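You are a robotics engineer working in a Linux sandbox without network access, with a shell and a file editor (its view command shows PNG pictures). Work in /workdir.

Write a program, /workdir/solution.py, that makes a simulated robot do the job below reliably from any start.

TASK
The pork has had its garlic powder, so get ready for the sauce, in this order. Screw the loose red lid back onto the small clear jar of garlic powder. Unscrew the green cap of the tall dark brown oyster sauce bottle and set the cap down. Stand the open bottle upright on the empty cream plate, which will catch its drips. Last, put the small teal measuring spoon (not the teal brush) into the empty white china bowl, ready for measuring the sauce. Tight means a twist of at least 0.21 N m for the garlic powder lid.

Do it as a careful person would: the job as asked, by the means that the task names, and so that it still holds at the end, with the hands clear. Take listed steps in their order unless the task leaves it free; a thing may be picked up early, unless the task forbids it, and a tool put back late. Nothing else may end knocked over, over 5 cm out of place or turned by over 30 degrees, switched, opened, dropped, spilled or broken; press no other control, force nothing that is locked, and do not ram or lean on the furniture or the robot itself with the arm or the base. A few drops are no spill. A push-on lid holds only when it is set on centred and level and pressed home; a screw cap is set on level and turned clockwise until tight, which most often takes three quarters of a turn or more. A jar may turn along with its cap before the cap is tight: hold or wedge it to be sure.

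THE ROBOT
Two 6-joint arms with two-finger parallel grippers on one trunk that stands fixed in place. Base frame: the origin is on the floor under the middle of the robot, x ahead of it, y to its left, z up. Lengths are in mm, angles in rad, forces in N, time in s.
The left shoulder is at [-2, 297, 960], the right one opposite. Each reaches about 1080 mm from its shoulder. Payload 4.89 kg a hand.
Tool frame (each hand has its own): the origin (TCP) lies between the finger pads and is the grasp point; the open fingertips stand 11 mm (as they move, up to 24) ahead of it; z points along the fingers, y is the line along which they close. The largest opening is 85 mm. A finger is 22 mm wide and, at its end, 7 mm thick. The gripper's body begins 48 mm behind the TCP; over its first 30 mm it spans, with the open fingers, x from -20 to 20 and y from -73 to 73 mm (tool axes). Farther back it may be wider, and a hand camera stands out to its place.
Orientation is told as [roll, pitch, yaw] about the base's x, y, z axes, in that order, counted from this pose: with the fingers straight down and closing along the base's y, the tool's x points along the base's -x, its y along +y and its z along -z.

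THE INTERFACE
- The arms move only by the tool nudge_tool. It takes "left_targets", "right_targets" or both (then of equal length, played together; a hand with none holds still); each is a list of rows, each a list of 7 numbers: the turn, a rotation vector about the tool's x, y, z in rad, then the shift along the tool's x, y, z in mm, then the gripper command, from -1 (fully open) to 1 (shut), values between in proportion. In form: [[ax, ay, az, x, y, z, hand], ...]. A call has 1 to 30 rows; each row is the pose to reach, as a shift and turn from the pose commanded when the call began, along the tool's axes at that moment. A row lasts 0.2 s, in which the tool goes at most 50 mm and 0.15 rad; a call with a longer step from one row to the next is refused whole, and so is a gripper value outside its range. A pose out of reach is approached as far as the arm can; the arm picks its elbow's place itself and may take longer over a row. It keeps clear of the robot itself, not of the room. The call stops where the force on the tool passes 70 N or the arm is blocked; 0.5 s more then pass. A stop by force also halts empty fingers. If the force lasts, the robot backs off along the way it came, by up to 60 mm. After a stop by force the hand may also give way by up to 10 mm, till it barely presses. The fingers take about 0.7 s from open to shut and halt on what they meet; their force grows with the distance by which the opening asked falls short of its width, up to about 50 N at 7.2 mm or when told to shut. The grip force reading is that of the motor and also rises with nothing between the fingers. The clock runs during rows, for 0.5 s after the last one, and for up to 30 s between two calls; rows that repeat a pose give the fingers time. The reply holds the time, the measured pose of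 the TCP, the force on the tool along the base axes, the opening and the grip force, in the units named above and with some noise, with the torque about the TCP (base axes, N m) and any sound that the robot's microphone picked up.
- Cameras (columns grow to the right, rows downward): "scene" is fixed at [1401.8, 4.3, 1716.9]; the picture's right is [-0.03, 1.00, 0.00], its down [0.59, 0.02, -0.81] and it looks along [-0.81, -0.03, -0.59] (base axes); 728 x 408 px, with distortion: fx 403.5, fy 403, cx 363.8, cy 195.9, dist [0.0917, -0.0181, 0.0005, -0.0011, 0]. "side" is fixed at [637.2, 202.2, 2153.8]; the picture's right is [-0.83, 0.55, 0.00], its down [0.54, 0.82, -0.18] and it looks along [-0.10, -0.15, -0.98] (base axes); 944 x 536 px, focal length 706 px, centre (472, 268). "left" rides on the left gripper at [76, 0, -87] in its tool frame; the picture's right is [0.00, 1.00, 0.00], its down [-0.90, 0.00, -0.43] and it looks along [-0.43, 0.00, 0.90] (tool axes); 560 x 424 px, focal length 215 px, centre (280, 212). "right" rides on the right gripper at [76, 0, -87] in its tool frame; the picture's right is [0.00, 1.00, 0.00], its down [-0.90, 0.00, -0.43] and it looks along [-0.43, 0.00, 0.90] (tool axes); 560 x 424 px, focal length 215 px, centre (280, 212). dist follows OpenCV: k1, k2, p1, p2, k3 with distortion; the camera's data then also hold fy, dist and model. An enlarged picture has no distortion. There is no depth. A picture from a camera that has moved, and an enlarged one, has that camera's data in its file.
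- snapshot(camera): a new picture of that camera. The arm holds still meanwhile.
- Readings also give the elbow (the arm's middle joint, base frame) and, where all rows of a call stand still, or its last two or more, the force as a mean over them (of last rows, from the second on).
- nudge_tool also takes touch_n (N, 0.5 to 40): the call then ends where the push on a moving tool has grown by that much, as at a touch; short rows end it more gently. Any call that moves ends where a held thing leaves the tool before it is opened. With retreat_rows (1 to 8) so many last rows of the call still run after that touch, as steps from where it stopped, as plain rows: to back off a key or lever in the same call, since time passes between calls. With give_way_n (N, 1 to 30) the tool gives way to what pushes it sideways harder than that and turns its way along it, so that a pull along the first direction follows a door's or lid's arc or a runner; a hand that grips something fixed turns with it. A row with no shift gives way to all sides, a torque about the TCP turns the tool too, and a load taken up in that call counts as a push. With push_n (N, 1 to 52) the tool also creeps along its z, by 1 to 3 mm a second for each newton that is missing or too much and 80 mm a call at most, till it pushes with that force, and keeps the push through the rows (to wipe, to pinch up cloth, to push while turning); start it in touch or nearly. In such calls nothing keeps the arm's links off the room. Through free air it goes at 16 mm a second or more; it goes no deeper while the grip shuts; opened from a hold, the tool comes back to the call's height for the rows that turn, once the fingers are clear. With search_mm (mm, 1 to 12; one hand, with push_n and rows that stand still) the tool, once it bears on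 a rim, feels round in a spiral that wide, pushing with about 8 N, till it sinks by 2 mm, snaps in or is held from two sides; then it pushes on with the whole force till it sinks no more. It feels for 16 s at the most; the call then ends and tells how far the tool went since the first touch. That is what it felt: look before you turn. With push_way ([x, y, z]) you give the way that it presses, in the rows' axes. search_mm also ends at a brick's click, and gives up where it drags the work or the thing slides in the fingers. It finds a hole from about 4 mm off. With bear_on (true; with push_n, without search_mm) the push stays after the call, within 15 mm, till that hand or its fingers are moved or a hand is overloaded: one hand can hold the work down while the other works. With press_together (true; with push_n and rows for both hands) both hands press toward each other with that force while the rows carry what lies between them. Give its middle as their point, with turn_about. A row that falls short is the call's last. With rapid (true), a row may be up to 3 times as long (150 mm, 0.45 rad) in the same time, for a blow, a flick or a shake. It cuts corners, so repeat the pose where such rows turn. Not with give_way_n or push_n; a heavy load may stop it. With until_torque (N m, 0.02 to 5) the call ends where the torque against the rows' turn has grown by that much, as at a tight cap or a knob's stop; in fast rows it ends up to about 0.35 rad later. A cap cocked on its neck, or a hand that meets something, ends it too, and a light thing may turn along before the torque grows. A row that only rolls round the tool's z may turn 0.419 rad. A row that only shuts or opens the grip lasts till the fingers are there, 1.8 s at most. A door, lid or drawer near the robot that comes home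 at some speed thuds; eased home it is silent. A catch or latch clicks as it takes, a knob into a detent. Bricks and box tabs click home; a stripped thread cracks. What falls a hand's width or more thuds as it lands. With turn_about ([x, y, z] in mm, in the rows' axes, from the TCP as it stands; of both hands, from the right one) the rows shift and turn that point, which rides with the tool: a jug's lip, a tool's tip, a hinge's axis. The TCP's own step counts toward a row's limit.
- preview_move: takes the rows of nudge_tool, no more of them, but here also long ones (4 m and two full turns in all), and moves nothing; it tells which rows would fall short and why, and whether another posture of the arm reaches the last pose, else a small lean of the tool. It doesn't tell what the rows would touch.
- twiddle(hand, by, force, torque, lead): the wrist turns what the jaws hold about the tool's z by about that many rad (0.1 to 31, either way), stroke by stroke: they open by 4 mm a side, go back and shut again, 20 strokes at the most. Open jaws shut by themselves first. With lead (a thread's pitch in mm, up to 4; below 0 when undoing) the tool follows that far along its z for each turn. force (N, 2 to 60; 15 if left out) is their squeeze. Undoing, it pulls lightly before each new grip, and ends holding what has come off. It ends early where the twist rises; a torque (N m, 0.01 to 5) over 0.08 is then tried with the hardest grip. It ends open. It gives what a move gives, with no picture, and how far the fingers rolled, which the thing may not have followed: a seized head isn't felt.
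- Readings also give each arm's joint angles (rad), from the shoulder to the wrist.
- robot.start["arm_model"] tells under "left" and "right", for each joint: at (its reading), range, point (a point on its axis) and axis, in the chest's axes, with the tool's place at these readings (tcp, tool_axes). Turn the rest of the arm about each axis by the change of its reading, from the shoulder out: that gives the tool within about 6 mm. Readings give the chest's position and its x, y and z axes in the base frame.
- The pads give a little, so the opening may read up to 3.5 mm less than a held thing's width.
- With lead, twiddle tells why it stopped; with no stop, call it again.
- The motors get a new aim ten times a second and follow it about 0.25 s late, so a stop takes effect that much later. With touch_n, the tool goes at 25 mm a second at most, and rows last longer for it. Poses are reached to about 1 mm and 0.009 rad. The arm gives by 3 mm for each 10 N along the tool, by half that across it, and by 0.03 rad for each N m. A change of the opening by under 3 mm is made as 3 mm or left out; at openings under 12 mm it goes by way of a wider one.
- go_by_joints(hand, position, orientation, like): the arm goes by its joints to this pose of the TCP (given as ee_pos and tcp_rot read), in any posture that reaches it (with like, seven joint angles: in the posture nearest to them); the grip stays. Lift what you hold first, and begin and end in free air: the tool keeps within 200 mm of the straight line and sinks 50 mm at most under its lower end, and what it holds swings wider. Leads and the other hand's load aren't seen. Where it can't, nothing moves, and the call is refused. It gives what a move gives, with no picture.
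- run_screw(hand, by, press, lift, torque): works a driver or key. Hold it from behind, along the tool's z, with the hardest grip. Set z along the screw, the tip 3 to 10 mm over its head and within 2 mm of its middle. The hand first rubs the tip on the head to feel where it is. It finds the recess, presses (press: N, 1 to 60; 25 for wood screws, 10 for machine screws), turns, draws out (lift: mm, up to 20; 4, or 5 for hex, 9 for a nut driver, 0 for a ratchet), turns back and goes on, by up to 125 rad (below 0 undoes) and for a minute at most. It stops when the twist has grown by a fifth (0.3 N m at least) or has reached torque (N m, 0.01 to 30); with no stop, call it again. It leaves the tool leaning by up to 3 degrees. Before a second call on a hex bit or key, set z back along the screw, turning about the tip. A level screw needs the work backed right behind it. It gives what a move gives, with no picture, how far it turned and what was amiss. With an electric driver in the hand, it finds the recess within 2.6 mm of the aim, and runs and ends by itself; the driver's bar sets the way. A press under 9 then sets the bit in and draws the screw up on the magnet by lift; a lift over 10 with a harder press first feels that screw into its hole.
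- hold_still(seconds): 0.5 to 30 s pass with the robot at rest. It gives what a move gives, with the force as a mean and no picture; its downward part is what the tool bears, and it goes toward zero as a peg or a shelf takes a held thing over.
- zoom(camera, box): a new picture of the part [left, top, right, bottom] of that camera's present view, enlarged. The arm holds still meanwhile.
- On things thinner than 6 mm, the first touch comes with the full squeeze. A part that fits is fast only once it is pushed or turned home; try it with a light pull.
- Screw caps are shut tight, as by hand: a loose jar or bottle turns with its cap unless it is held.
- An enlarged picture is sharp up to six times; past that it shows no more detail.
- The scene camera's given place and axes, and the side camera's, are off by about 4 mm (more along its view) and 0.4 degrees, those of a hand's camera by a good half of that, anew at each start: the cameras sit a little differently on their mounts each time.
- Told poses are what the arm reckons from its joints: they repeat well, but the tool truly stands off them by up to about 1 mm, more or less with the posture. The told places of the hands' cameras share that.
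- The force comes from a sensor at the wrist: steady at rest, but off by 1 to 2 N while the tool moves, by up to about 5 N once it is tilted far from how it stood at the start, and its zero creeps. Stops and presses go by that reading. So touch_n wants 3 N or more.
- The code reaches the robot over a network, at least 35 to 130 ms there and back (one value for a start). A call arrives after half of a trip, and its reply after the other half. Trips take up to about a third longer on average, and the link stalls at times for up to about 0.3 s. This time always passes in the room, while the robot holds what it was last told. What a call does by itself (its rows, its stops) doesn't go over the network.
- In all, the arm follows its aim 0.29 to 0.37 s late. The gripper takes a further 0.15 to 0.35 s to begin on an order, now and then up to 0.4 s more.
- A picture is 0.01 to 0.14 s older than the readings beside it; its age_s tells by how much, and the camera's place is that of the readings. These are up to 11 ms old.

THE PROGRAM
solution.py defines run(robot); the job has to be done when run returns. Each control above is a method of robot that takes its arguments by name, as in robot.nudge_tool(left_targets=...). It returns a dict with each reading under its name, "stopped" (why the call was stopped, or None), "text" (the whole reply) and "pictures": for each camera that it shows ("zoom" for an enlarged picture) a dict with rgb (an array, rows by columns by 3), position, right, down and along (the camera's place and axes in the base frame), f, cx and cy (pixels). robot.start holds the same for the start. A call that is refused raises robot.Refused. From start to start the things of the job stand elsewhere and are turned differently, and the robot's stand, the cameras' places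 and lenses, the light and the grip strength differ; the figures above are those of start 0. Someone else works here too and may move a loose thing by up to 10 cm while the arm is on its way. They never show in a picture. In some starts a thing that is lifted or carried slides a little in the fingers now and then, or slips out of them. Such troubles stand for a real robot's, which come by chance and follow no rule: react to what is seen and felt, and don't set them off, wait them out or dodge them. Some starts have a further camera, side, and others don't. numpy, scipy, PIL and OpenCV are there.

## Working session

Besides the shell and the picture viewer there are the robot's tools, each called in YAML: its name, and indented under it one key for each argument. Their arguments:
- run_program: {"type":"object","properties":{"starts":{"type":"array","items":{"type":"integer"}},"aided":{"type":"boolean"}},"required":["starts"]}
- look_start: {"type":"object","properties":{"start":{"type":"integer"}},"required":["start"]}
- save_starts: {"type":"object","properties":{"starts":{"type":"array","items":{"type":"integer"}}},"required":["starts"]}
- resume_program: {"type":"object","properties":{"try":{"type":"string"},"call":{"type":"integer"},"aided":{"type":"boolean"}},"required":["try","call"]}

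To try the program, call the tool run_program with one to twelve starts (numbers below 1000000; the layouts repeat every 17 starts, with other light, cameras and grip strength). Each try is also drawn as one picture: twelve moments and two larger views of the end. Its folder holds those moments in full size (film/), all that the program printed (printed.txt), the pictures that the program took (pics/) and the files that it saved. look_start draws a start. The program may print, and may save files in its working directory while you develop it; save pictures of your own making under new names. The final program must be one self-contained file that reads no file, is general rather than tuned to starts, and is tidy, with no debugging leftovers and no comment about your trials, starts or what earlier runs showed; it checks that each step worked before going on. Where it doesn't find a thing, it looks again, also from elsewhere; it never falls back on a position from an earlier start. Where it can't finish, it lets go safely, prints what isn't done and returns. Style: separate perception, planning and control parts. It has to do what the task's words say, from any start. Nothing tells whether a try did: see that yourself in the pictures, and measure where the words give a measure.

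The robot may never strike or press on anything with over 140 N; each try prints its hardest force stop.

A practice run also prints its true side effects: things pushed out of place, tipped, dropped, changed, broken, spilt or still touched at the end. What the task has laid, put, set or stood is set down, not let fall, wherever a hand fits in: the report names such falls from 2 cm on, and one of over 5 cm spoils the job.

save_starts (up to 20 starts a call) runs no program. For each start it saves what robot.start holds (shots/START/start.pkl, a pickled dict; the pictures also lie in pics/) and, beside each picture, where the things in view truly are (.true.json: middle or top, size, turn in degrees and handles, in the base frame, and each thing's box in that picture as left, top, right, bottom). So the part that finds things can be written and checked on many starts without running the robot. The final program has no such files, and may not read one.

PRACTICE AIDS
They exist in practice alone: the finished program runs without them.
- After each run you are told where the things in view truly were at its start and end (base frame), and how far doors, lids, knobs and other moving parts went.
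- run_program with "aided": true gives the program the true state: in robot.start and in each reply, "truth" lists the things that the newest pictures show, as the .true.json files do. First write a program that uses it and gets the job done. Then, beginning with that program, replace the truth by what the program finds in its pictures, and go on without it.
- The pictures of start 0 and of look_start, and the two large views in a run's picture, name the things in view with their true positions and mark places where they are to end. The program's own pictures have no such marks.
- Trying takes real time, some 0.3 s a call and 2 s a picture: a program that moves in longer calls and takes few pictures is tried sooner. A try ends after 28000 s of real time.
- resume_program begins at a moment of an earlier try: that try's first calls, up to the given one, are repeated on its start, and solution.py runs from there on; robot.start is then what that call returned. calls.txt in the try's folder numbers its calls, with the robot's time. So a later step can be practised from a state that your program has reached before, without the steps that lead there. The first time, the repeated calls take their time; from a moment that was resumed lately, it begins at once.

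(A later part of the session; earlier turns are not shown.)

```bash
cd /workdir && cat dev/parts/b_see.py
```

```text
# ======================================================================================
# Perception
# ======================================================================================

def redness(rgb):
    return 255 * (rgb[..., 0] - rgb[..., 1]) / (rgb[..., 0] + rgb[..., 1] + 20)


def ruddiness(rgb):
    """Like redness, but alike for a red thing's pale and deep parts."""
    return np.clip(rgb[..., 0] - rgb[..., 1] - np.maximum(rgb[..., 1] - rgb[..., 2], 0), 0, 32)


def greenness(rgb):
    return rgb[..., 1] - rgb[..., 0]


def whiteness(rgb):
    return rgb.min(axis=-1)


def tealness(rgb):
    cyan = np.minimum(rgb[..., 1], rgb[..., 2])
    return np.clip(((cyan - rgb[..., 0]) / np.minimum(cyan + rgb[..., 0] + 40, 300) - 0.06) / 0.12, 0, 1)


def meatiness(rgb):
    """Marks the pink pork, the purple onion and the green scallion."""
    red, green, blue = np.moveaxis(rgb, -1, 0)
    pink = (red > 1.1 * green) & (red < 1.6 * green) & (blue > 0.93 * green) & (red > 130)
    return 1.0 * (pink | ((green > 1.1 * red) & (green > 1.4 * blue) & (green > 110)))


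def gaudiness(rgb):
    return rgb.max(axis=-1) - rgb.min(axis=-1)


class Look:
    """How a thing shows: a colour that falls by some contrast at the outline of a stack of rings.

    rings are (height, radius), the plainest first; inside is the colour's range within the outline;
    bleed is how many pixels the colour spreads past it; usual is the share of it that mostly shows.
    """

    def __init__(self, colour, contrast, inside, rings, squareness=2.0, foot=COUNTER, bleed=0.0, usual=0.9):
        self.colour, self.contrast, self.inside = colour, contrast, inside
        self.foot, self.bleed, self.usual = foot, bleed, usual
        self.top, self.radius = rings[0]
        self.round = squareness == 2.0
        around = heading(np.arange(96) * np.pi / 48)
        around /= np.sum(np.abs(around) ** squareness, axis=1, keepdims=True) ** (1 / squareness)
        self.points = np.concatenate([np.c_[radius * around, np.full(96, z)] for z, radius in rings])


LID_RINGS = [(16, 30.8), (14.8, 32.1), (0, 32.1)]
CAP_RINGS = [(14, 19.9), (13.2, 20.4), (0.3, 20.4)]
LOOSE_LID = Look(redness, 35, (80, 256), LID_RINGS, bleed=1.1)
HELD_LID = Look(ruddiness, 11, (19, 256), LID_RINGS, bleed=2.8)
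SHUT_JAR = Look(redness, 35, (50, 256), LID_RINGS, foot=LID_HOME, bleed=1.1)
OPEN_JAR = Look(whiteness, 40, (50, 256), [(83.4, 33.0), (112, 26.0), (3, 33.0)], squareness=3.17)
LOOSE_CAP = Look(greenness, 15, (12, 75), CAP_RINGS)
SHUT_BOTTLE = Look(greenness, 15, (12, 75), CAP_RINGS, foot=CAP_FOOT)
PLATE = Look(whiteness, 45, (110, 256), [(20, 100.3), (0, 60.0)])
BOWL = Look(whiteness, 35, (90, 256), [(87, 81.8), (60, 75.3), (30, 68.2), (0, 42.0)], usual=0.7)


class View:
    """A picture with its camera; mount is a shift and small turn that corrects the camera's place."""

    def __init__(self, picture, mount=None):
        self.mount = np.zeros(6) if mount is None else mount
        self.rgb = np.asarray(picture["rgb"], np.float32)[..., :3]
        self.position = np.array(picture["position"], float)
        self.axes = np.stack([picture[name] for name in ("right", "down", "along")], axis=1).astype(float)
        self.focal = np.array([picture["f"], picture.get("fy") or picture["f"]], float)
        self.centre = np.array([picture["cx"], picture["cy"]], float) - 0.5
        self.lens = np.zeros(5) if picture.get("dist") is None else np.array(picture["dist"], float)
        self.hidden = np.zeros(self.rgb.shape[:2], np.uint8)
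        self.tints = {}

    def project(self, points, mount=None):
        mount = self.mount if mount is None else mount
        local = (np.asarray(points, float) - self.position) @ self.axes - mount[:3]
        local = local - np.cross(mount[3:], local)
        flat = local[..., :2] / np.maximum(local[..., 2:], 1.0)
        if self.lens.any():
            x, y = flat[..., 0], flat[..., 1]
            r2 = np.minimum(x * x + y * y, 3.0)
            k1, k2, p1, p2, k3 = self.lens[:5]
            gain = 1 + r2 * (k1 + r2 * (k2 + r2 * k3))
            flat = np.stack([x * gain + 2 * p1 * x * y + p2 * (r2 + 2 * x * x),
                             y * gain + p1 * (r2 + 2 * y * y) + 2 * p2 * x * y], axis=-1)
        return flat * self.focal + self.centre

    def scale(self, point):
        """Pixels per mm at a point."""
        return self.focal[0] / max((point - self.position) @ self.axes[:, 2], 1.0)

    def sample(self, colour, pixels):
        """A colour's strength at a table of pixels; nan where the picture does not show them."""
        if colour not in self.tints:
            self.tints[colour] = np.where(self.hidden, np.nan, colour(self.rgb)).astype(np.float32)
        pixels = np.clip(pixels, -9, 9999).astype(np.float32)
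        return cv2.remap(self.tints[colour], pixels[..., 0], pixels[..., 1], cv2.INTER_LINEAR,
                         borderMode=cv2.BORDER_CONSTANT, borderValue=np.nan)

    def hide_fingers(self, pose, opening):
        """Leave out the part of a hand camera's picture that its own gripper covers."""
        spheres = hand_spheres(opening)
        spheres = spheres[(spheres[:, 2] > -75) & (spheres[:, 0] < 40)]
        centres = pose[:3] + spheres[:, :3] @ tool_axes(pose).T
        for pixel, centre, radius in zip(self.project(centres), centres, spheres[:, 3]):
            cv2.circle(self.hidden, tuple(int(value) for value in pixel), int(radius * self.scale(centre)), 1, -1)

    def from_above(self, colour, grid, z):
        """A colour's strength over a grid of places at one height."""
        return self.sample(colour, self.project(np.dstack([grid, np.full(grid.shape[:2], z)])))


class Trace:
    """The edges that one view shows near a thing's expected outline."""

    COUNT = 90

    def __init__(self, view, look, pose, reach):
        self.view, self.scale = view, view.scale(placed(np.array([0.0, 0.0, look.top]), pose))
        self.points, self.normals = self.outline(look, pose)
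        pixels = view.project(placed(self.points, pose))
        step = max(0.4, 0.12 * self.scale)
        half = int(max(reach * self.scale, 2.0) / step) + 6
        offsets = step * np.arange(-half, half + 1)
        lines = pixels[:, None] + offsets[None, :, None] * self.normals[:, None]
        along = 1.5 * step * self.normals[:, None, ::-1] * (1, -1)
        profile = np.mean([view.sample(look.colour, lines + side * along) for side in (-1, 0, 1)], axis=0)
        self.visible = np.isfinite(profile[:, half - 6:half + 7]).all(axis=1)
        fall = -ndimage.gaussian_filter1d(profile, 2.0, axis=1, order=1, truncate=2.5)
        fall = np.nan_to_num(fall)[:, 5:-5] * (1 - 0.4 * (offsets[5:-5] / offsets[-1]) ** 2)
        rows, peak = np.arange(self.COUNT), np.argmax(fall[:, 1:-1], axis=1) + 1
        before, top, after = (fall[rows, peak + side] for side in (-1, 0, 1))
        between = np.clip(0.5 * (before - after) / np.minimum(before - 2 * top + after, -1e-6), -1, 1)
        self.edges = pixels + (offsets[peak + 5] + step * between - look.bleed)[:, None] * self.normals
        self.found = self.visible & (np.nan_to_num(profile[rows, peak] - profile[rows, peak + 10]) > look.contrast)

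    def outline(self, look, pose):
        """Evenly spaced points of the thing that lie on its outline, with outward directions."""
        pixels = self.view.project(placed(look.points, pose))
        hull = cv2.convexHull(pixels.astype(np.float32), returnPoints=False)[:, 0]
        hull = np.r_[hull, hull[0]]
        sides = np.diff(pixels[hull], axis=0)
        ends = np.r_[0.0, np.cumsum(np.linalg.norm(sides, axis=1) + 1e-9)]
        marks = (np.arange(self.COUNT) + 0.5) * ends[-1] / self.COUNT
        points = np.stack([np.interp(marks, ends, look.points[hull, axis]) for axis in range(3)], axis=1)
        return points, unit(sides[np.searchsorted(ends, marks) - 1, ::-1] * (1, -1))

    def misfit(self, pose, mount=None):
        """How far each found edge lies off the outline, in units of what is to be expected."""
        pixels = self.view.project(placed(self.points[self.found], pose), mount)
        off = np.sum((self.edges[self.found] - pixels) * self.normals[self.found], axis=1)
        return off / (0.35 + 0.15 * self.scale)


def softened(misfit):
    """Residuals whose squares grow only slowly, so that stray edges count little."""
    return np.sign(misfit) * np.sqrt(np.log1p(misfit ** 2))


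class Fit:
    """A thing's pose as fitted to its outline in one view."""

    def __init__(self, view, look, guess, reach, freedom=None):
        if freedom is None:
            freedom = np.array([100.0, 100.0, 0.0, 0.0, 0.0, 0.0 if look.round else 3.0])
        self.pose, free = guess.copy(), freedom > 0
        for share in (1.0, 0.6, 0.3, 0.15):
            self.trace = Trace(view, look, self.pose, max(reach * share, 1.2))
            if self.trace.found.sum() < 12:
                break
            slack = max(1.0, 0.25 * reach * share * self.trace.scale / (0.35 + 0.15 * self.trace.scale))
            self.pose[free] = optimize.least_squares(
                self.residuals, self.pose[free], args=(guess, freedom, slack if share > 0.2 else 1.0),
                x_scale=np.array([1, 1, 1, 0.03, 0.03, 0.1])[free], ftol=1e-4, max_nfev=15).x
        agreeing = np.sum(np.abs(self.trace.misfit(self.pose)) < 2.5)
        self.support = agreeing / Trace.COUNT / look.usual
        face = placed(look.points[:96:4] * np.array([0.45, 0.65, 0.85])[:, None, None] ** (1, 1, 0), self.pose)
        colours = view.sample(look.colour, view.project(face))
        low, high = look.inside
        if np.sum((colours > low) & (colours < high)) < 0.3 * np.isfinite(colours).sum():
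            self.support = 0.0

    def residuals(self, values, guess, freedom, slack):
        pose, free = self.pose.copy(), freedom > 0
        pose[free] = values
        return np.r_[softened(self.trace.misfit(pose) / slack), (values - guess[free]) / freedom[free]]


def place_grid(low, high, step):
    return np.stack(np.meshgrid(np.arange(low[0], high[0], step), np.arange(low[1], high[1], step),
                                indexing="ij"), axis=-1)


def peaks(scores, grid, spacing, count):
    """The places of a map's highest separate peaks."""
    cells = np.argwhere((scores == ndimage.maximum_filter(scores, spacing)) & (scores > 0))
    cells = cells[np.argsort(-scores[tuple(cells.T)])[:count]]
    return [grid[tuple(cell)] for cell in cells]


def ring_scores(view, look, grid, step):
    """For each place, how much of a ring of the thing's size shows its colour's fall."""
    colour = view.from_above(look.colour, grid, look.foot + look.top)
    fitting = (colour > look.inside[0]) & (colour < look.inside[1])
    scores = np.zeros(colour.shape)
    for direction in heading(np.arange(20) * np.pi / 10):
        inner, outer = (tuple(np.round(-direction * (look.radius + gap) / step).astype(int)) for gap in (-7, 9))
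        fall = np.roll(colour, inner, (0, 1)) - np.roll(colour, outer, (0, 1))
        scores += np.roll(fitting, inner, (0, 1)) * np.clip(np.nan_to_num(fall) / look.contrast, 0, 1.0) / 20
    return ndimage.gaussian_filter(scores, 1.0)


def fit_anew(view, look, xy, reach):
    """The best fit near a place, for a thing whose turn is not known."""
    yaws = [0.0] if look.round else [0.0, np.pi / 6, np.pi / 3]
    return max((Fit(view, look, make_pose(xy, look.foot, yaw), reach) for yaw in yaws), key=lambda fit: fit.support)


def candidates(look, views, low=WORK_AREA[0], high=WORK_AREA[1], count=5):
    """Places that the views agree may hold a thing, as (support, xy), the best first."""
    step, margin = 4.0, look.radius + 12
    grid = place_grid(np.subtract(low, margin), np.add(high, margin), step)
    inside = np.all((grid >= low) & (grid <= high), axis=-1)
    scores = sum(ring_scores(view, look, grid, step) ** 2 for view in views) * inside
    found = []
    for xy in peaks(scores, grid, 9, count):
        fits = [fit for fit in (fit_anew(view, look, xy, 12.0) for view in views)
                if fit.support > 0.3 and distance(fit.pose, xy) < 18]
        if fits:
            weights = [(fit.support * fit.trace.scale) ** 2 for fit in fits]
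            found.append((sum(fit.support ** 2 for fit in fits),
                          np.average([fit.pose[:2] for fit in fits], axis=0, weights=weights)))
    return sorted(found, key=lambda candidate: -candidate[0])


def spoon_probes():
    """Groups of points, each with whether it lies on the spoon; x runs from head to handle's end."""
    along = np.linspace(-28, 60, 12)
    half_width, height = np.interp(along, [-34, 65], [4.5, 7.0]), np.interp(along, [-34, 65], [12.0, 3.0])
    rim = heading(np.arange(12) * np.pi / 6)

    def head(margin, directions):
        return np.c_[(SPOON_HEAD_RADIUS + margin) * directions + (SPOON_HEAD, 0), np.full(len(directions), 12.0)]

    def handle(margin):
        return np.concatenate([np.c_[along, side * (half_width + margin), height] for side in (-1, 1)])

    return [(head(-4.0, rim), True), (handle(-3.5), True), (head(6.0, rim[rim[:, 0] < 0.6]), False),
            (handle(6.0), False), (np.array([(72.0, 0.0, 3.0), (80.0, 0.0, 3.0)]), False)]


def spoon_match(view, poses):
    """For each pose, how well the view shows a teal spoon lying there, from 0 to 1."""
    match, axes = np.ones(len(poses)), tool_axes(poses) @ FINGERS_DOWN
    for probes, on_spoon in spoon_probes():
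        points = poses[:, None, :3] + np.einsum("nij,kj->nki", axes, probes)
        teal = view.sample(tealness, view.project(points))
        teal = np.nan_to_num(teal, nan=0.4 if on_spoon else 0.1).mean(axis=1)
        match *= teal if on_spoon else (1 - teal) ** 2
    return match


def fit_spoon(view, guess, reach):
    """The spoon's best pose near a guess, as (match, pose)."""
    steps = np.array([(x, y, 0, 0, 0, turn / 45) for x, y, turn in itertools.product(range(-3, 4), repeat=3)])
    pose = guess
    for share in (0.33, 0.16, 0.08):
        poses = pose + steps * max(reach * share, 1.0)
        match = spoon_match(view, poses)
        weights = np.exp((match - match.max()) / 0.03)
        pose = weights @ poses / weights.sum()
    return float(match.max()), pose


def find_spoon(views):
    """The pose in which the views best show the spoon lying on the counter; None if they do not."""
    head = Look(tealness, 0.5, (0.3, 2.0), [(12.0, SPOON_HEAD_RADIUS)])
    grid = place_grid(*WORK_AREA, 4.0)
    yaws, found = np.arange(72) * np.pi / 36, []
    for xy in peaks(sum(ring_scores(view, head, grid, 4.0) ** 2 for view in views), grid, 9, 8):
        poses = np.array([make_pose(xy - SPOON_HEAD * heading(yaw), COUNTER, yaw) for yaw in yaws])
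        guess = poses[np.argmax(sum(spoon_match(view, poses) for view in views))]
        fits = [(*fit_spoon(view, guess, 12.0), view.scale(guess[:3])) for view in views]
        _, pose, _ = max(fits, key=lambda fit: fit[0] ** 2 * fit[2])
        found.append((sum(match ** 2 for match, _, _ in fits), pose))
    support, pose = max(found, key=lambda candidate: candidate[0], default=(0.0, None))
    return pose if support > 0.15 else None


def find_pork_bowl(views):
    """The big bowl's place: roughly from the heap in it, then from its faint rim."""
    step = 6.0
    grid = place_grid(np.subtract(WORK_AREA[0], 170), WORK_AREA[1], step)
    out = np.linalg.norm(place_grid((-156, -156), (157, 157), step), axis=-1)
    heap, around = out < 118, (out > 130) & (out < 156)
    kernel = (heap / heap.sum() - 0.5 * around / around.sum()).astype(np.float32)
    scores = 0.0
    for view in views:
        meat = np.nan_to_num(view.from_above(meatiness, grid, COUNTER + 105))
        meat = cv2.morphologyEx(meat, cv2.MORPH_CLOSE, np.ones((5, 5)))
        scores += np.maximum(cv2.filter2D(meat, -1, kernel), 0) ** 2
    if scores.max() < 0.15:
        return None
    xy = peaks(scores, grid, 9, 1)[0]
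    rim = Look(whiteness, 12, (-1, 256), [(PORK_BOWL_HEIGHT, PORK_BOWL_RADIUS)], usual=1.0)
    fits = [Fit(view, rim, make_pose(xy, COUNTER), 20.0) for view in views]
    weights = [1e-3] + [(fit.support > 0.4) * (fit.support * fit.trace.scale) ** 2 for fit in fits]
    return np.average([xy] + [fit.pose[:2] for fit in fits], axis=0, weights=weights)


def find_brush(views, spoon):
    """Where the views agree that something teal stands up from the counter."""
    grid = place_grid(np.subtract(WORK_AREA[0], 60), WORK_AREA[1], 3.0)
    scores = 0.0
    for height in (70, 90, 110):
        votes = 0.0
        for view in views:
            teal = view.from_above(tealness, grid, COUNTER + height)
            near = ndimage.maximum_filter(np.nan_to_num(teal), 5) > 0.9
            votes += 1.0 * near - 0.6 * (np.isfinite(teal) & ~near)
        scores += ndimage.maximum_filter(np.maximum(votes - 1.0, 0), 9)
    scores *= (scores > 0.7) & (np.linalg.norm(grid - spoon[:2], axis=-1) > 100)
    return next(iter(peaks(ndimage.gaussian_filter(scores, 2.0), grid, 25, 1)), None)


def find_band(views, near, foot, reach=130.0):
    """An upright bottle's place, by the green band round its neck; None if it does not show."""
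    grid = place_grid(near - reach, near + reach, 2.0)
    scores = 0.0
    for view in views:
        facing = np.arctan2(*np.moveaxis(view.position[:2] - grid, -1, 0)[::-1])

        def green(rise, radius, turns):
            level = np.full(facing.shape, foot + BAND_LEVEL + rise)
            points = [np.dstack([grid + radius * heading(facing + turn), level]) for turn in turns]
            return np.mean([np.abs(view.sample(greenness, view.project(row)) - 55) < 43 for row in points], axis=0)

        turns = np.linspace(-1.1, 1.1, 7)
        scores += (green(0, BAND_RADIUS, turns) * (1 - green(-22, 29, turns)) * (1 - green(24, 21, turns[2:5]))
                   * (1 - green(0, BAND_RADIUS + 9, (-1.6, 1.6)))) ** 2
    scores = ndimage.gaussian_filter(scores, 1.5)
    return peaks(scores, grid, 9, 1)[0] if scores.max() > 0.3 else None


def teal_area(view, xy, z, inner, outer):
    """How many square mm of teal show in a level ring round a place."""
    grid = place_grid(xy - outer, xy + outer, 2.0)
    out = np.linalg.norm(grid - xy, axis=-1)
    return 4.0 * np.sum((view.from_above(tealness, grid, z) > 0.7) & (out >= inner) & (out <= outer))


def is_bare(view, xy, radius):
    """Whether a view shows nothing coloured on the counter round a place."""
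    colours = view.from_above(gaudiness, place_grid(xy - radius, xy + radius, 3.0), COUNTER)
    return np.mean(colours < 75) > 0.97


def calibrate(series, mount):
    """The camera mount that makes each series of fits of one thing agree, and the things' poses."""
    spread = np.array([3.0, 3.0, 3.0, 0.004, 0.004, 0.004])

    def poses(values):
        changes = values[6:].reshape(-1, 3)
        return [fits[-1].pose + (x, y, 0, 0, 0, 0.02 * turn) for fits, (x, y, turn) in zip(series, changes)]

    def residuals(values, slack):
        misfits = [0.35 * softened(fit.trace.misfit(pose, values[:6] * spread) / slack)
                   for fits, pose in zip(series, poses(values)) for fit in fits]
        return np.concatenate([values[:6], 0.02 * values[6:], *misfits])

    values = np.r_[mount / spread, np.zeros(3 * len(series))]
    for slack in (15.0, 2.0):
        values = optimize.least_squares(residuals, values, args=(slack,)).x
    return values[:6] * spread, poses(values)


class Sight:
    """Takes pictures and keeps the things' places up to date."""

    SURE = 0.6

    def __init__(self, link):
        self.link, self.places = link, {}
        self.looks = {"lid": LOOSE_LID, "bottle": SHUT_BOTTLE, "jar": OPEN_JAR, "plate": PLATE, "bowl": BOWL}
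        self.mount, self.series = np.zeros(6), []
        pictures = link.readings["pictures"]
        self.fixed = [camera for camera in ("scene", "side") if camera in pictures]
        self.overviews = [self.view(camera, pictures[camera]) for camera in ("left", "right") if camera in pictures]
        self.first_view, self.first_pose = self.take("right"), link.pose("right")

    def view(self, camera, picture):
        view = View(picture, self.mount if camera == "right" else None)
        if camera in ("left", "right"):
            view.hide_fingers(self.link.pose(camera), self.link.gap(camera))
        return view

    def take(self, camera):
        return self.view(camera, self.link.call("snapshot", camera=camera)["pictures"][camera])

    def take_all(self):
        return [self.take(camera) for camera in ["right"] + self.fixed]

    def close_up(self, point, radius):
        """An enlarged view of the right camera round a point, or its whole view."""
        pose, lens = self.link.pose("right"), copy.copy(self.first_view)
        turn = tool_axes(pose) @ tool_axes(self.first_pose).T
        lens.position, lens.axes = pose[:3] + turn @ (lens.position - self.first_pose[:3]), turn @ lens.axes
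        size = np.array(lens.hidden.shape[::-1], float)
        half = max(radius * lens.scale(point), size[1] / 12) * size / size[1]
        if half[1] > 0.4 * size[1]:
            return self.take("right")
        middle = np.clip(lens.project(point), half, size - half)
        box = [int(value) for value in np.r_[middle - half, middle + half]]
        return self.view("right", self.link.call("zoom", camera="right", box=box)["pictures"]["zoom"])

    def find(self, name, views, near=None):
        """Note where the views show a thing, if they do, anywhere or near a place."""
        area = WORK_AREA if near is None else (near - 130, near + 130)
        found = candidates(self.looks[name], views, *area, count=5 if near is None else 2)
        if not found or found[0][0] < self.SURE:
            return False
        if near is None or distance(found[0][1], near) > 12:
            self.places[name] = found[0][1]
        return True

    def watch(self):
        """Take new pictures and follow whatever has been moved."""
        views = self.take_all()
        for name in self.looks:
            self.find(name, views, self.places.get(name))
        return views

    def calibrated(self):
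        return any(len(fits) > 2 for _, fits in self.series)

    def measure(self, name, calibrating=False, sure=SURE):
        """A thing's pose from an enlarged view of its known place; None if it is not there."""
        look, xy = self.looks[name], self.places[name]
        view = self.close_up(np.r_[xy, look.foot + look.top], look.radius + 24)
        rough = fit_anew(view, look, xy, 14.0)
        fit = Fit(view, look, rough.pose, 4.0, np.array([99, 99, 6, 0, 0, 0 if look.round else 1.0]))
        if fit.support < sure:
            return None
        if abs(fit.pose[2] - look.foot) < 9:
            fit.pose[2] = look.foot
            fit.pose[:2] = optimize.least_squares(
                lambda xy: softened(fit.trace.misfit(np.r_[xy, fit.pose[2:]]) / 6), rough.pose[:2]).x
            if calibrating:
                self.learn(look, fit)
        self.places[name] = fit.pose[:2].copy()
        return fit.pose

    def learn(self, look, fit):
        """Refine the right camera's mount by one more fit, unless the thing has moved meanwhile."""
        earlier = [fits for known, fits in self.series[-1:] if known is look and distance(fits[-1].pose, fit.pose) < 16]
        if earlier:
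            earlier[0].append(fit)
        else:
            self.series.append((look, [fit]))
        self.mount[:], poses = calibrate([fits for _, fits in self.series], self.mount)
        fit.pose = poses[-1]

    def held_lid(self, hold):
        """How the lid now lies in the right hand, given how it lay; None if it does not show."""
        tool = self.link.pose("right")
        expected = hold.thing(tool)
        view = self.close_up(raised(expected, LID_HEIGHT / 2)[:3], LID_RADIUS + 20)
        loose = Fit(view, HELD_LID, expected, 10.0, np.array([20, 20, 6, 0.15, 0.15, 0]))
        if loose.support < 0.4:
            return None
        if abs(loose.pose[2] - expected[2]) > 2.5 or np.linalg.norm(loose.pose[3:5] - tool[3:5]) > 0.06:
            return Hold(tool, loose.pose)
        return Hold(tool, Fit(view, HELD_LID, make_pose(loose.pose, expected[2], 0.0, tool[3:5]), 3.0).pose)
```

```bash
cd /workdir && cat dev/parts/c_plan.py dev/parts/d_ctl.py
```

```text
# ======================================================================================
# Planning
# ======================================================================================

def disc_spheres(radius, height):
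    ring = (radius - height / 2) * heading(np.arange(12) * np.pi / 6)
    return np.c_[ring, np.full(12, height / 2), np.full(12, height / 2 + 1)]


LID_SPHERES = disc_spheres(LID_RADIUS, LID_HEIGHT)
CAP_SPHERES = disc_spheres(CAP_RADIUS, CAP_HEIGHT)
BOTTLE_SPHERES = np.r_[disc_spheres(BOTTLE_RADIUS, 16.0), [(0, 0, z, BOTTLE_RADIUS + 1) for z in range(45, 270, 25)]]
SPOON_SPHERES = np.array([(SPOON_HEAD, 0, 10, 16)] + [(x, 0, 5, 8) for x in range(-30, 62, 10)], float)
SPOON_CONTACTS = np.array([(SPOON_HEAD - SPOON_HEAD_RADIUS, 0, 12), (SPOON_HEAD, 0, 0), (SPOON_END, 0, 1)], float)


def nestled(points):
    """The level shift and the height at which a long thing's points lie deepest in the white bowl."""
    shifts = np.outer(np.arange(-30, 31, 3.0), unit(points[-1, :2] - points[0, :2]))
    out = np.linalg.norm(points[:, :2] + shifts[:, None], axis=-1)
    heights = np.max(np.interp(out, *BOWL_INSIDE) - points[:, 2], axis=1)
    return shifts[np.argmin(heights)], heights.min()


class ArmModel:
    """Where an arm's links lie for given tool poses, elbow up and wrist as at the start."""

    LINK_RADIUS = 44.0
    ROLL_LIMIT = 2.9

    def __init__(self, model, chest):
        points = np.array(model["point"], float) + chest
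        normal, wrist_axis = np.array(model["axis"][1]), np.array(model["axis"][5])

        def span(a, b):
            return np.linalg.norm(np.cross(points[b] - points[a], normal))

        self.base = points[0]
        self.upper, self.fore = span(1, 3), span(3, 4)
        self.fore_offset = (points[4] - self.base) @ normal
        self.wrist_offset = (points[5] - self.base) @ normal
        self.wrist_length = abs((points[6] - points[5]) @ wrist_axis)
        self.tool_length = (np.array(model["tcp"]) + chest - points[5]) @ np.array(model["tool_axes"][2])

    def azimuth(self, wrist):
        out = wrist[..., :2] - self.base[:2]
        sine = self.wrist_offset / np.maximum(np.linalg.norm(out, axis=-1), 150.0)
        return np.arctan2(out[..., 1], out[..., 0]) - np.arcsin(sine)

    def links(self, poses, axes):
        """Points along wrist and forearm for each pose, and whether the pose is within reach."""
        along = axes[:, :, 2]
        wrist3 = poses[:, :3] - self.tool_length * along
        azimuth = self.azimuth(wrist3)
        forward = np.c_[heading(azimuth), np.zeros(len(poses))]
        normal = np.c_[heading(azimuth + np.pi / 2), np.zeros(len(poses))]
        across = np.cross(along, normal)
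        wrist2 = wrist3 - self.wrist_length * unit(across)
        wrist1 = wrist2 + (self.fore_offset - self.wrist_offset) * normal
        out, up = np.sum((wrist1 - self.base) * forward, axis=1), wrist1[:, 2] - self.base[2]
        span = np.hypot(out, up)
        cosine = (self.upper ** 2 + span ** 2 - self.fore ** 2) / (2 * self.upper * span)
        rise = (np.arctan2(up, out) + np.arccos(np.clip(cosine, -1, 1)))[:, None]
        elbow = (self.base + self.fore_offset * normal
                 + self.upper * (np.cos(rise) * forward + np.sin(rise) * (0.0, 0.0, 1.0)))
        points = [wrist3 + (wrist2 - wrist3) * share for share in np.arange(0.25, 1.3, 0.25)]
        points += [wrist2 + (wrist1 - wrist2) * share for share in np.arange(0.2, 1.3, 0.2)]
        points += [wrist1 + (elbow - wrist1) * share for share in np.arange(0.1, 0.8, 0.1)]
        reachable = ((span < self.upper + self.fore - 9) & (span > 230) & (out > 60)
                     & (np.linalg.norm(across, axis=1) > 0.3)
                     & (np.abs(poses[:, 5] - azimuth) < self.ROLL_LIMIT))
        return np.stack(points, axis=1), reachable


class Planner:
    """Chooses poses and routes for one arm that keep it clear of the things on the counter."""

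    UNREACHABLE = -1000.0
    ROOMY = 15.0

    def __init__(self, model, chest, places):
        self.arm = ArmModel(model, chest)
        self.places = places

    def room(self, centres, radii, ignore=()):
        """The distance of each sphere from the nearest known solid."""
        room = np.full(centres.shape[:-1], np.inf)
        height = centres[..., 2] - COUNTER
        for name, stack in SOLIDS.items():
            place = self.places.get(name)
            if place is None or name in ignore:
                continue
            out = np.hypot(centres[..., 0] - place[0], centres[..., 1] - place[1])
            for foot, top, outer, inner in stack:
                beside = np.maximum(out - outer, inner - out) if inner else out - outer
                beyond = np.maximum(foot - height, height - top)
                outside = np.hypot(np.maximum(beside, 0), np.maximum(beyond, 0))
                room = np.minimum(room, outside + np.minimum(np.maximum(beside, beyond), 0))
        return room - radii

    def clearance(self, poses, opening, load=None, ignore=()):
        """The least room round hand, load and arm at each pose."""
        poses = np.atleast_2d(poses)
        axes = tool_axes(poses)
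        spheres = hand_spheres(opening) if load is None else np.r_[hand_spheres(opening), load]
        centres = poses[:, None, :3] + np.einsum("nij,kj->nki", axes, spheres[:, :3])
        links, reachable = self.arm.links(poses, axes)
        room = np.minimum(self.room(centres, spheres[:, 3], ignore).min(axis=1),
                          self.room(links, self.arm.LINK_RADIUS).min(axis=1))
        room = np.minimum(room, links[:, :, 2].min(axis=1) - self.arm.LINK_RADIUS - COUNTER - 30)
        return np.where(reachable, room, self.UNREACHABLE)

    def path_clearance(self, waypoints, opening, load=None, ignore=()):
        legs = [poses_between(a, b, 12.0, 0.12) for a, b in zip(waypoints, waypoints[1:])]
        return float(self.clearance(np.concatenate(legs), opening, load, ignore).min())

    def best(self, options, opening, load=None, ignore=(), enough=ROOMY):
        """Of (cost, waypoints) options the cheapest with enough room, else the roomiest."""
        roomiest = (self.UNREACHABLE, None)
        for _, waypoints in sorted(options, key=lambda option: option[0]):
            if self.clearance(np.array(waypoints[1:]), opening, load, ignore).min() <= roomiest[0]:
                continue
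            room = self.path_clearance(waypoints, opening, load, ignore)
            if room >= enough:
                return waypoints
            if room > roomiest[0]:
                roomiest = (room, waypoints)
        return roomiest[1] if roomiest[0] > 0 else None

    def route(self, start, goal, opening, load=None, ignore=()):
        """Waypoints after start that lead to goal, as low and as short as there is room for."""
        ends = self.clearance([start, goal], opening, load, ignore)
        if ends[1] == self.UNREACHABLE:
            return None
        enough = min([self.ROOMY] + [room - 1.0 for room in ends if room > self.UNREACHABLE])
        options = [(0.0, [start, goal])]
        level = max(start[2], goal[2])
        detours = [np.zeros(2)] + [reach * heading(angle) for reach in (50, 110, 190)
                                   for angle in np.arange(8) * np.pi / 4]
        for rise, detour, share in itertools.product((0, 40, 100, 180, 260), detours, (0.5, 0.0, 1.0)):
            first, last = raised(start, level + rise - start[2]), raised(goal, level + rise - goal[2])
            via = first + share * (last - first)
            via[:2] = (first[:2] + last[:2]) / 2 + detour
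            cost = 1 + 2.5 * rise + np.linalg.norm(detour) + 60 * abs(share - 0.5)
            options += [(cost, [start, first, via, last, goal]), (cost + 15, [start, first, via, goal]),
                        (cost + 30, [start, raised(via, -abs(goal[2] - start[2]) / 2), goal])]
        waypoints = self.best(options, opening, load, ignore, enough)
        return None if waypoints is None else waypoints[1:]

    def yaws(self, xy):
        """Spins of a downward tool that the wrist allows over a place."""
        middle = float(self.arm.azimuth(np.asarray(xy, float)))
        return middle + np.arange(-2.8, 2.81, 0.1)

    def descent(self, xy, top, bottom, opening, near_yaw):
        """The upper and lower pose of a straight way down over a place."""
        options = [(abs(yaw - near_yaw), [make_pose(xy, top, yaw), make_pose(xy, bottom, yaw)])
                   for yaw in self.yaws(xy)]
        return self.best(options, opening, enough=25.0)

    def put_down(self, places, hold, opening, load):
        """The way down that sets a load on the counter at the first of some places with room."""
        options = [(rank + abs(yaw - self.arm.azimuth(xy)), [hold.level(xy, COUNTER + rise, yaw) for rise in (25, 0)])
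                   for rank, xy in enumerate(places) for yaw in self.yaws(xy)[::4]]
        return self.best(options, opening, load)

    def viewpoint(self, xy, stations, opening, near_yaw, load=None):
        """A downward pose by a place; stations are (height, way to the place on the camera's side)."""
        options = []
        for rank, (z, ahead) in enumerate(stations):
            for yaw in self.yaws(xy)[::2]:
                pose = make_pose(xy + ahead * heading(yaw), z, yaw)
                options.append((abs(yaw - near_yaw) + 2.0 * rank, [pose, pose]))
        found = self.best(options, opening, load, enough=22.0)
        return None if found is None else found[0]

    def outlook(self, xy, z, back=0.0):
        """A pose that looks out over a place from the arm's side, leaning if it lies far off."""
        azimuth = float(self.arm.azimuth(np.asarray(xy, float)))
        options = []
        for rise, lean, further in itertools.product((0, 60, 130), (0.25, 0.4, 0.6), (0, 50, 110)):
            pose = make_pose(xy - (back + further) * heading(azimuth), z + rise, azimuth,
                             lean_toward(heading(azimuth), lean))
            options.append((rise + 150 * lean + further, [pose, pose]))
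        found = self.best(options, WIDE_OPEN, enough=25.0)
        return None if found is None else found[0]

    def half_turn(self, xy, heights, near_yaw):
        """Two poses over a place, half a turn apart, with room for the turn between them."""
        options = [(abs(yaw - near_yaw) + 3.0 * rank, [make_pose(xy, z, yaw + turn), make_pose(xy, z, yaw)])
                   for rank, z in enumerate(heights) for yaw in self.yaws(xy)[::2] for turn in (-2.9, 2.9)]
        options = [option for option in options if self.clearance(option[1][0], WIDE_OPEN)[0] > 0]
        return self.best(options, WIDE_OPEN, enough=20.0)

    def stroke(self, xy, z, opening, longest, ignore):
        """The widest range of spins (low, high) with room for the hand over a lid."""
        yaws = self.yaws(xy)
        room = self.clearance([make_pose(xy, z, yaw) for yaw in yaws], opening, ignore=ignore)
        for margin, least in ((14.0, 1.2), (9.0, 0.7), (5.0, 0.4), (1.0, 0.2)):
            labels, count = ndimage.label(room >= margin)
            runs = [yaws[labels == label] for label in range(1, count + 1)]
            widest = max(runs, key=len, default=[0.0])
            if widest[-1] - widest[0] >= least:
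                middle, half = (widest[0] + widest[-1]) / 2, min(longest, widest[-1] - widest[0]) / 2
                return middle - half, middle + half
        return None

    def side_grasp(self, xy, z, later):
        """The way in to a bottle from the side, camera below, in a grasp that also reaches a later place."""
        azimuth = float(self.arm.azimuth(xy))
        options = []
        for turn in np.arange(-0.8, 0.81, 0.1):
            grasp = make_pose(xy, z, azimuth + turn, lean_toward(heading(azimuth + turn), 1.13))
            if self.clearance(np.r_[later, z + 35, grasp[3:]], WIDE_OPEN, ignore=("bottle",))[0] > 0:
                options.append((abs(turn - 0.1), [drawn_back(grasp, 110), grasp]))
        return self.best(options, WIDE_OPEN, ignore=("bottle",), enough=20.0)

    def spoon_grasp(self, spoon, opening, near_yaw):
        """The way in to the spoon's handle in the plainest grasp with room, and by how much it turns the spoon."""
        middle, direction = float(self.arm.azimuth(spoon[:2])), heading(spoon[5])
        flip, askew, along, pitch, roll = np.array(list(itertools.product(
            (np.pi, 0.0), np.linspace(-0.3, 0.3, 5), (-22.0, -12.0, 0.0, 12.0, 24.0),
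            np.linspace(-0.6, 0.6, 9), np.linspace(-0.32, 0.32, 9)))).T
        yaws = middle + wrapped(spoon[5] + flip + askew - middle)
        grasps = np.c_[spoon[:2] + np.outer(along, direction), np.full(len(yaws), COUNTER + 1),
                       np.outer(pitch, lean_toward(direction, 1.0)) + np.outer(roll, direction), yaws]
        ahead = tool_axes(grasps)[:, :, 2]
        grasps[:, :3] -= fingertip_reach(0) * ahead
        rooms = np.min([self.clearance(grasps - np.c_[way * ahead, 0 * ahead], opening) for way in (0, 25, 50, 75)], axis=0)
        costs = (1.5 * np.abs(askew) + 0.005 * np.abs(along + 12) + np.abs(pitch) + 0.03 * np.abs(yaws - near_yaw)
                 + np.abs(roll) * (2 + 0.05 * (along + 22)) - 0.12 * np.minimum(rooms, 14.0))
        best = np.argmin(np.where(rooms > 0, costs, np.inf))
        if rooms[best] <= 0:
            return None
        return drawn_back(grasps[best], 75), grasps[best], askew[best]

    def spoon_release(self, bowl, hold, opening, near_yaw):
        """The way down that brings the held spoon to lie as deep in the bowl as it can."""
        middle, lows, costs = float(self.arm.azimuth(bowl)), [], []
        for yaw, lean, swing in itertools.product(self.yaws(bowl)[::3], np.arange(0, 0.8, 0.12), (0.0, -0.7, 0.7)):
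            tool = make_pose(bowl, COUNTER, yaw, lean_toward(heading(middle + swing), lean))
            spoon = hold.thing(tool)
            shift, height = nestled(placed(SPOON_CONTACTS, spoon) - spoon[:3])
            lows.append(shifted(tool, np.r_[bowl + shift, COUNTER + height] - spoon[:3]))
            costs.append(0.05 * height + lean + 0.1 * abs(yaw - near_yaw))
        lows = np.array(lows)
        rooms = np.min([self.clearance(raised(lows, rise), opening) for rise in (0, 30, 60, BOWL_RIM)], axis=0)
        best = np.argmin(np.array(costs) - 0.15 * np.minimum(rooms, 12.0))
        return (raised(lows[best], BOWL_RIM), lows[best]) if rooms[best] > 0 else None

# ======================================================================================
# Control
# ======================================================================================

class Setback(Exception):
    """A step did not work; it may be tried again."""


class Slip(Setback):
    """What a hand held has slipped out of its fingers."""


class Link:
    """The robot's controls, with the newest readings kept."""

    def __init__(self, robot):
        self.robot = robot
        self.readings = robot.start

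    def call(self, control, **arguments):
        try:
            reply = getattr(self.robot, control)(**arguments)
        except self.robot.Refused as refusal:
            raise Setback(f"{control} was refused: {refusal}") from refusal
        if "left_ee_pos" in reply:
            self.readings = reply
        return reply

    def pose(self, side, near_yaw=0.0):
        axes = Rotation.from_euler("xyz", self.readings[f"{side}_tcp_rot"]).as_matrix() @ FINGERS_DOWN
        return pose_from_axes(np.array(self.readings[f"{side}_ee_pos"], float), axes, near_yaw)

    def gap(self, side):
        return float(self.readings[f"{side}_finger_gap"])


class Hand:
    """Moves one arm; keeps track of the pose that it was last told and of what it carries."""

    def __init__(self, link, side, planner):
        self.link, self.side, self.plan = link, side, planner
        self.opening = WIDE_OPEN
        self.told = link.pose(side)
        self.hold, self.load, self.width = None, None, 0.0

    def reading(self, name):
        return np.array(self.link.readings[f"{self.side}_{name}"], float)

    @property
    def pose(self):
        return self.link.pose(self.side, self.told[5])

    @property
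    def gap(self):
        return self.link.gap(self.side)

    @property
    def force(self):
        return self.reading("ft_force")

    @property
    def torque(self):
        return self.reading("ft_torque")

    def rows(self, poses):
        axes = tool_axes(self.told)
        turns = Rotation.from_matrix(axes.T @ tool_axes(poses)).as_rotvec()
        shifts = (poses[:, :3] - self.told[:3]) @ axes
        return np.c_[turns, shifts, np.full(len(poses), 1 - 2 * self.opening / WIDE_OPEN)].tolist()

    def play(self, poses, **options):
        """Run through poses; returns why the arm stopped early, or None."""
        poses, stopped = np.atleast_2d(poses), None
        while len(poses) and not stopped:
            turned = np.linalg.norm(poses[:, 3:] - self.told[3:], axis=1)
            count = max(1, min(30, int(np.argmax(np.r_[turned, np.inf] > 2.8))))
            part, poses = poses[:count], poses[count:]
            reply = self.link.call("nudge_tool", **{f"{self.side}_targets": self.rows(part)}, **options)
            stopped = reply["stopped"]
            self.told = self.pose if "short by" in reply["text"] else self.told_after(part, stopped)
            if "left the tool" in str(stopped) or (self.hold is not None and self.gap < 0.5 * self.width):
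                self.hold, self.load = None, None
                raise Slip(f"what the {self.side} hand held has slipped out")
        return stopped

    def told_after(self, poses, stopped):
        """The commanded pose after a call: its last, the measured one, or the nearest on its way."""
        if not stopped:
            return poses[-1].copy()
        if "line" not in stopped:
            return self.pose
        way = np.concatenate([poses_between(a, b, 0.1, 0.002) for a, b in zip([self.told, *poses], poses)])
        return way[np.argmin(np.linalg.norm((way - self.pose) * (1, 1, 1, 30, 30, 30), axis=1))]

    def go(self, goal, step=40.0, turn_step=0.14, **options):
        return self.play(poses_between(self.told, goal, step, turn_step), **options)

    def feel(self, goal, force=4.0, step=4.0):
        """Go toward a pose; returns whether the hand touched something on the way."""
        return self.go(goal, step, touch_n=force) is not None

    def way_to(self, goal, step, ignore=()):
        """Poses a step apart along a route that is clear of the known things."""
        if goal is None:
            raise Setback(f"no pose with room for the {self.side} hand")
        route = self.plan.route(self.told, goal, self.gap, self.load, ignore)
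        if route is None:
            raise Setback(f"no clear way for the {self.side} hand")
        return [pose for a, b in zip([self.told] + route, route) if np.abs(b - a).max() > 1e-6
                for pose in poses_between(a, b, step, 0.14)]

    def travel(self, goal, step=40.0):
        poses = self.way_to(goal, step)
        stopped = self.play(poses) if poses else None
        if stopped or np.linalg.norm(self.pose[:3] - goal[:3]) > 15:
            self.told = self.pose
            raise Setback(f"the {self.side} hand did not get to its pose: {stopped}")

    def grip(self, opening):
        """Set the fingers' opening; 0 squeezes whatever is between them, any other lets it go."""
        if opening or self.hold is None:
            self.hold, self.load = None, None
        if opening != self.opening:
            self.opening = opening
            self.play(self.told)

    def rest(self, pose=None):
        """Stand still, here or at a pose close by, so that force and torque are read as means."""
        return self.play(np.tile(self.told if pose is None else pose, (4, 1)))

    def take(self, thing, spheres):
        """Note that the hand carries a thing that now has a pose."""
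        self.hold, self.width = Hold(self.pose, thing), self.gap
        self.load = self.hold.spheres(spheres)

    def withdraw(self, way):
        """Let go of anything but a load, and draw back along the fingers if they are near something."""
        if self.hold is None and self.opening == 0:
            self.grip(min(self.gap + 18, WIDE_OPEN))
        if self.told[2] < COUNTER + 60 or self.plan.clearance(self.told, self.gap, self.load)[0] < 12:
            self.go(drawn_back(self.told, way), 15.0)
```

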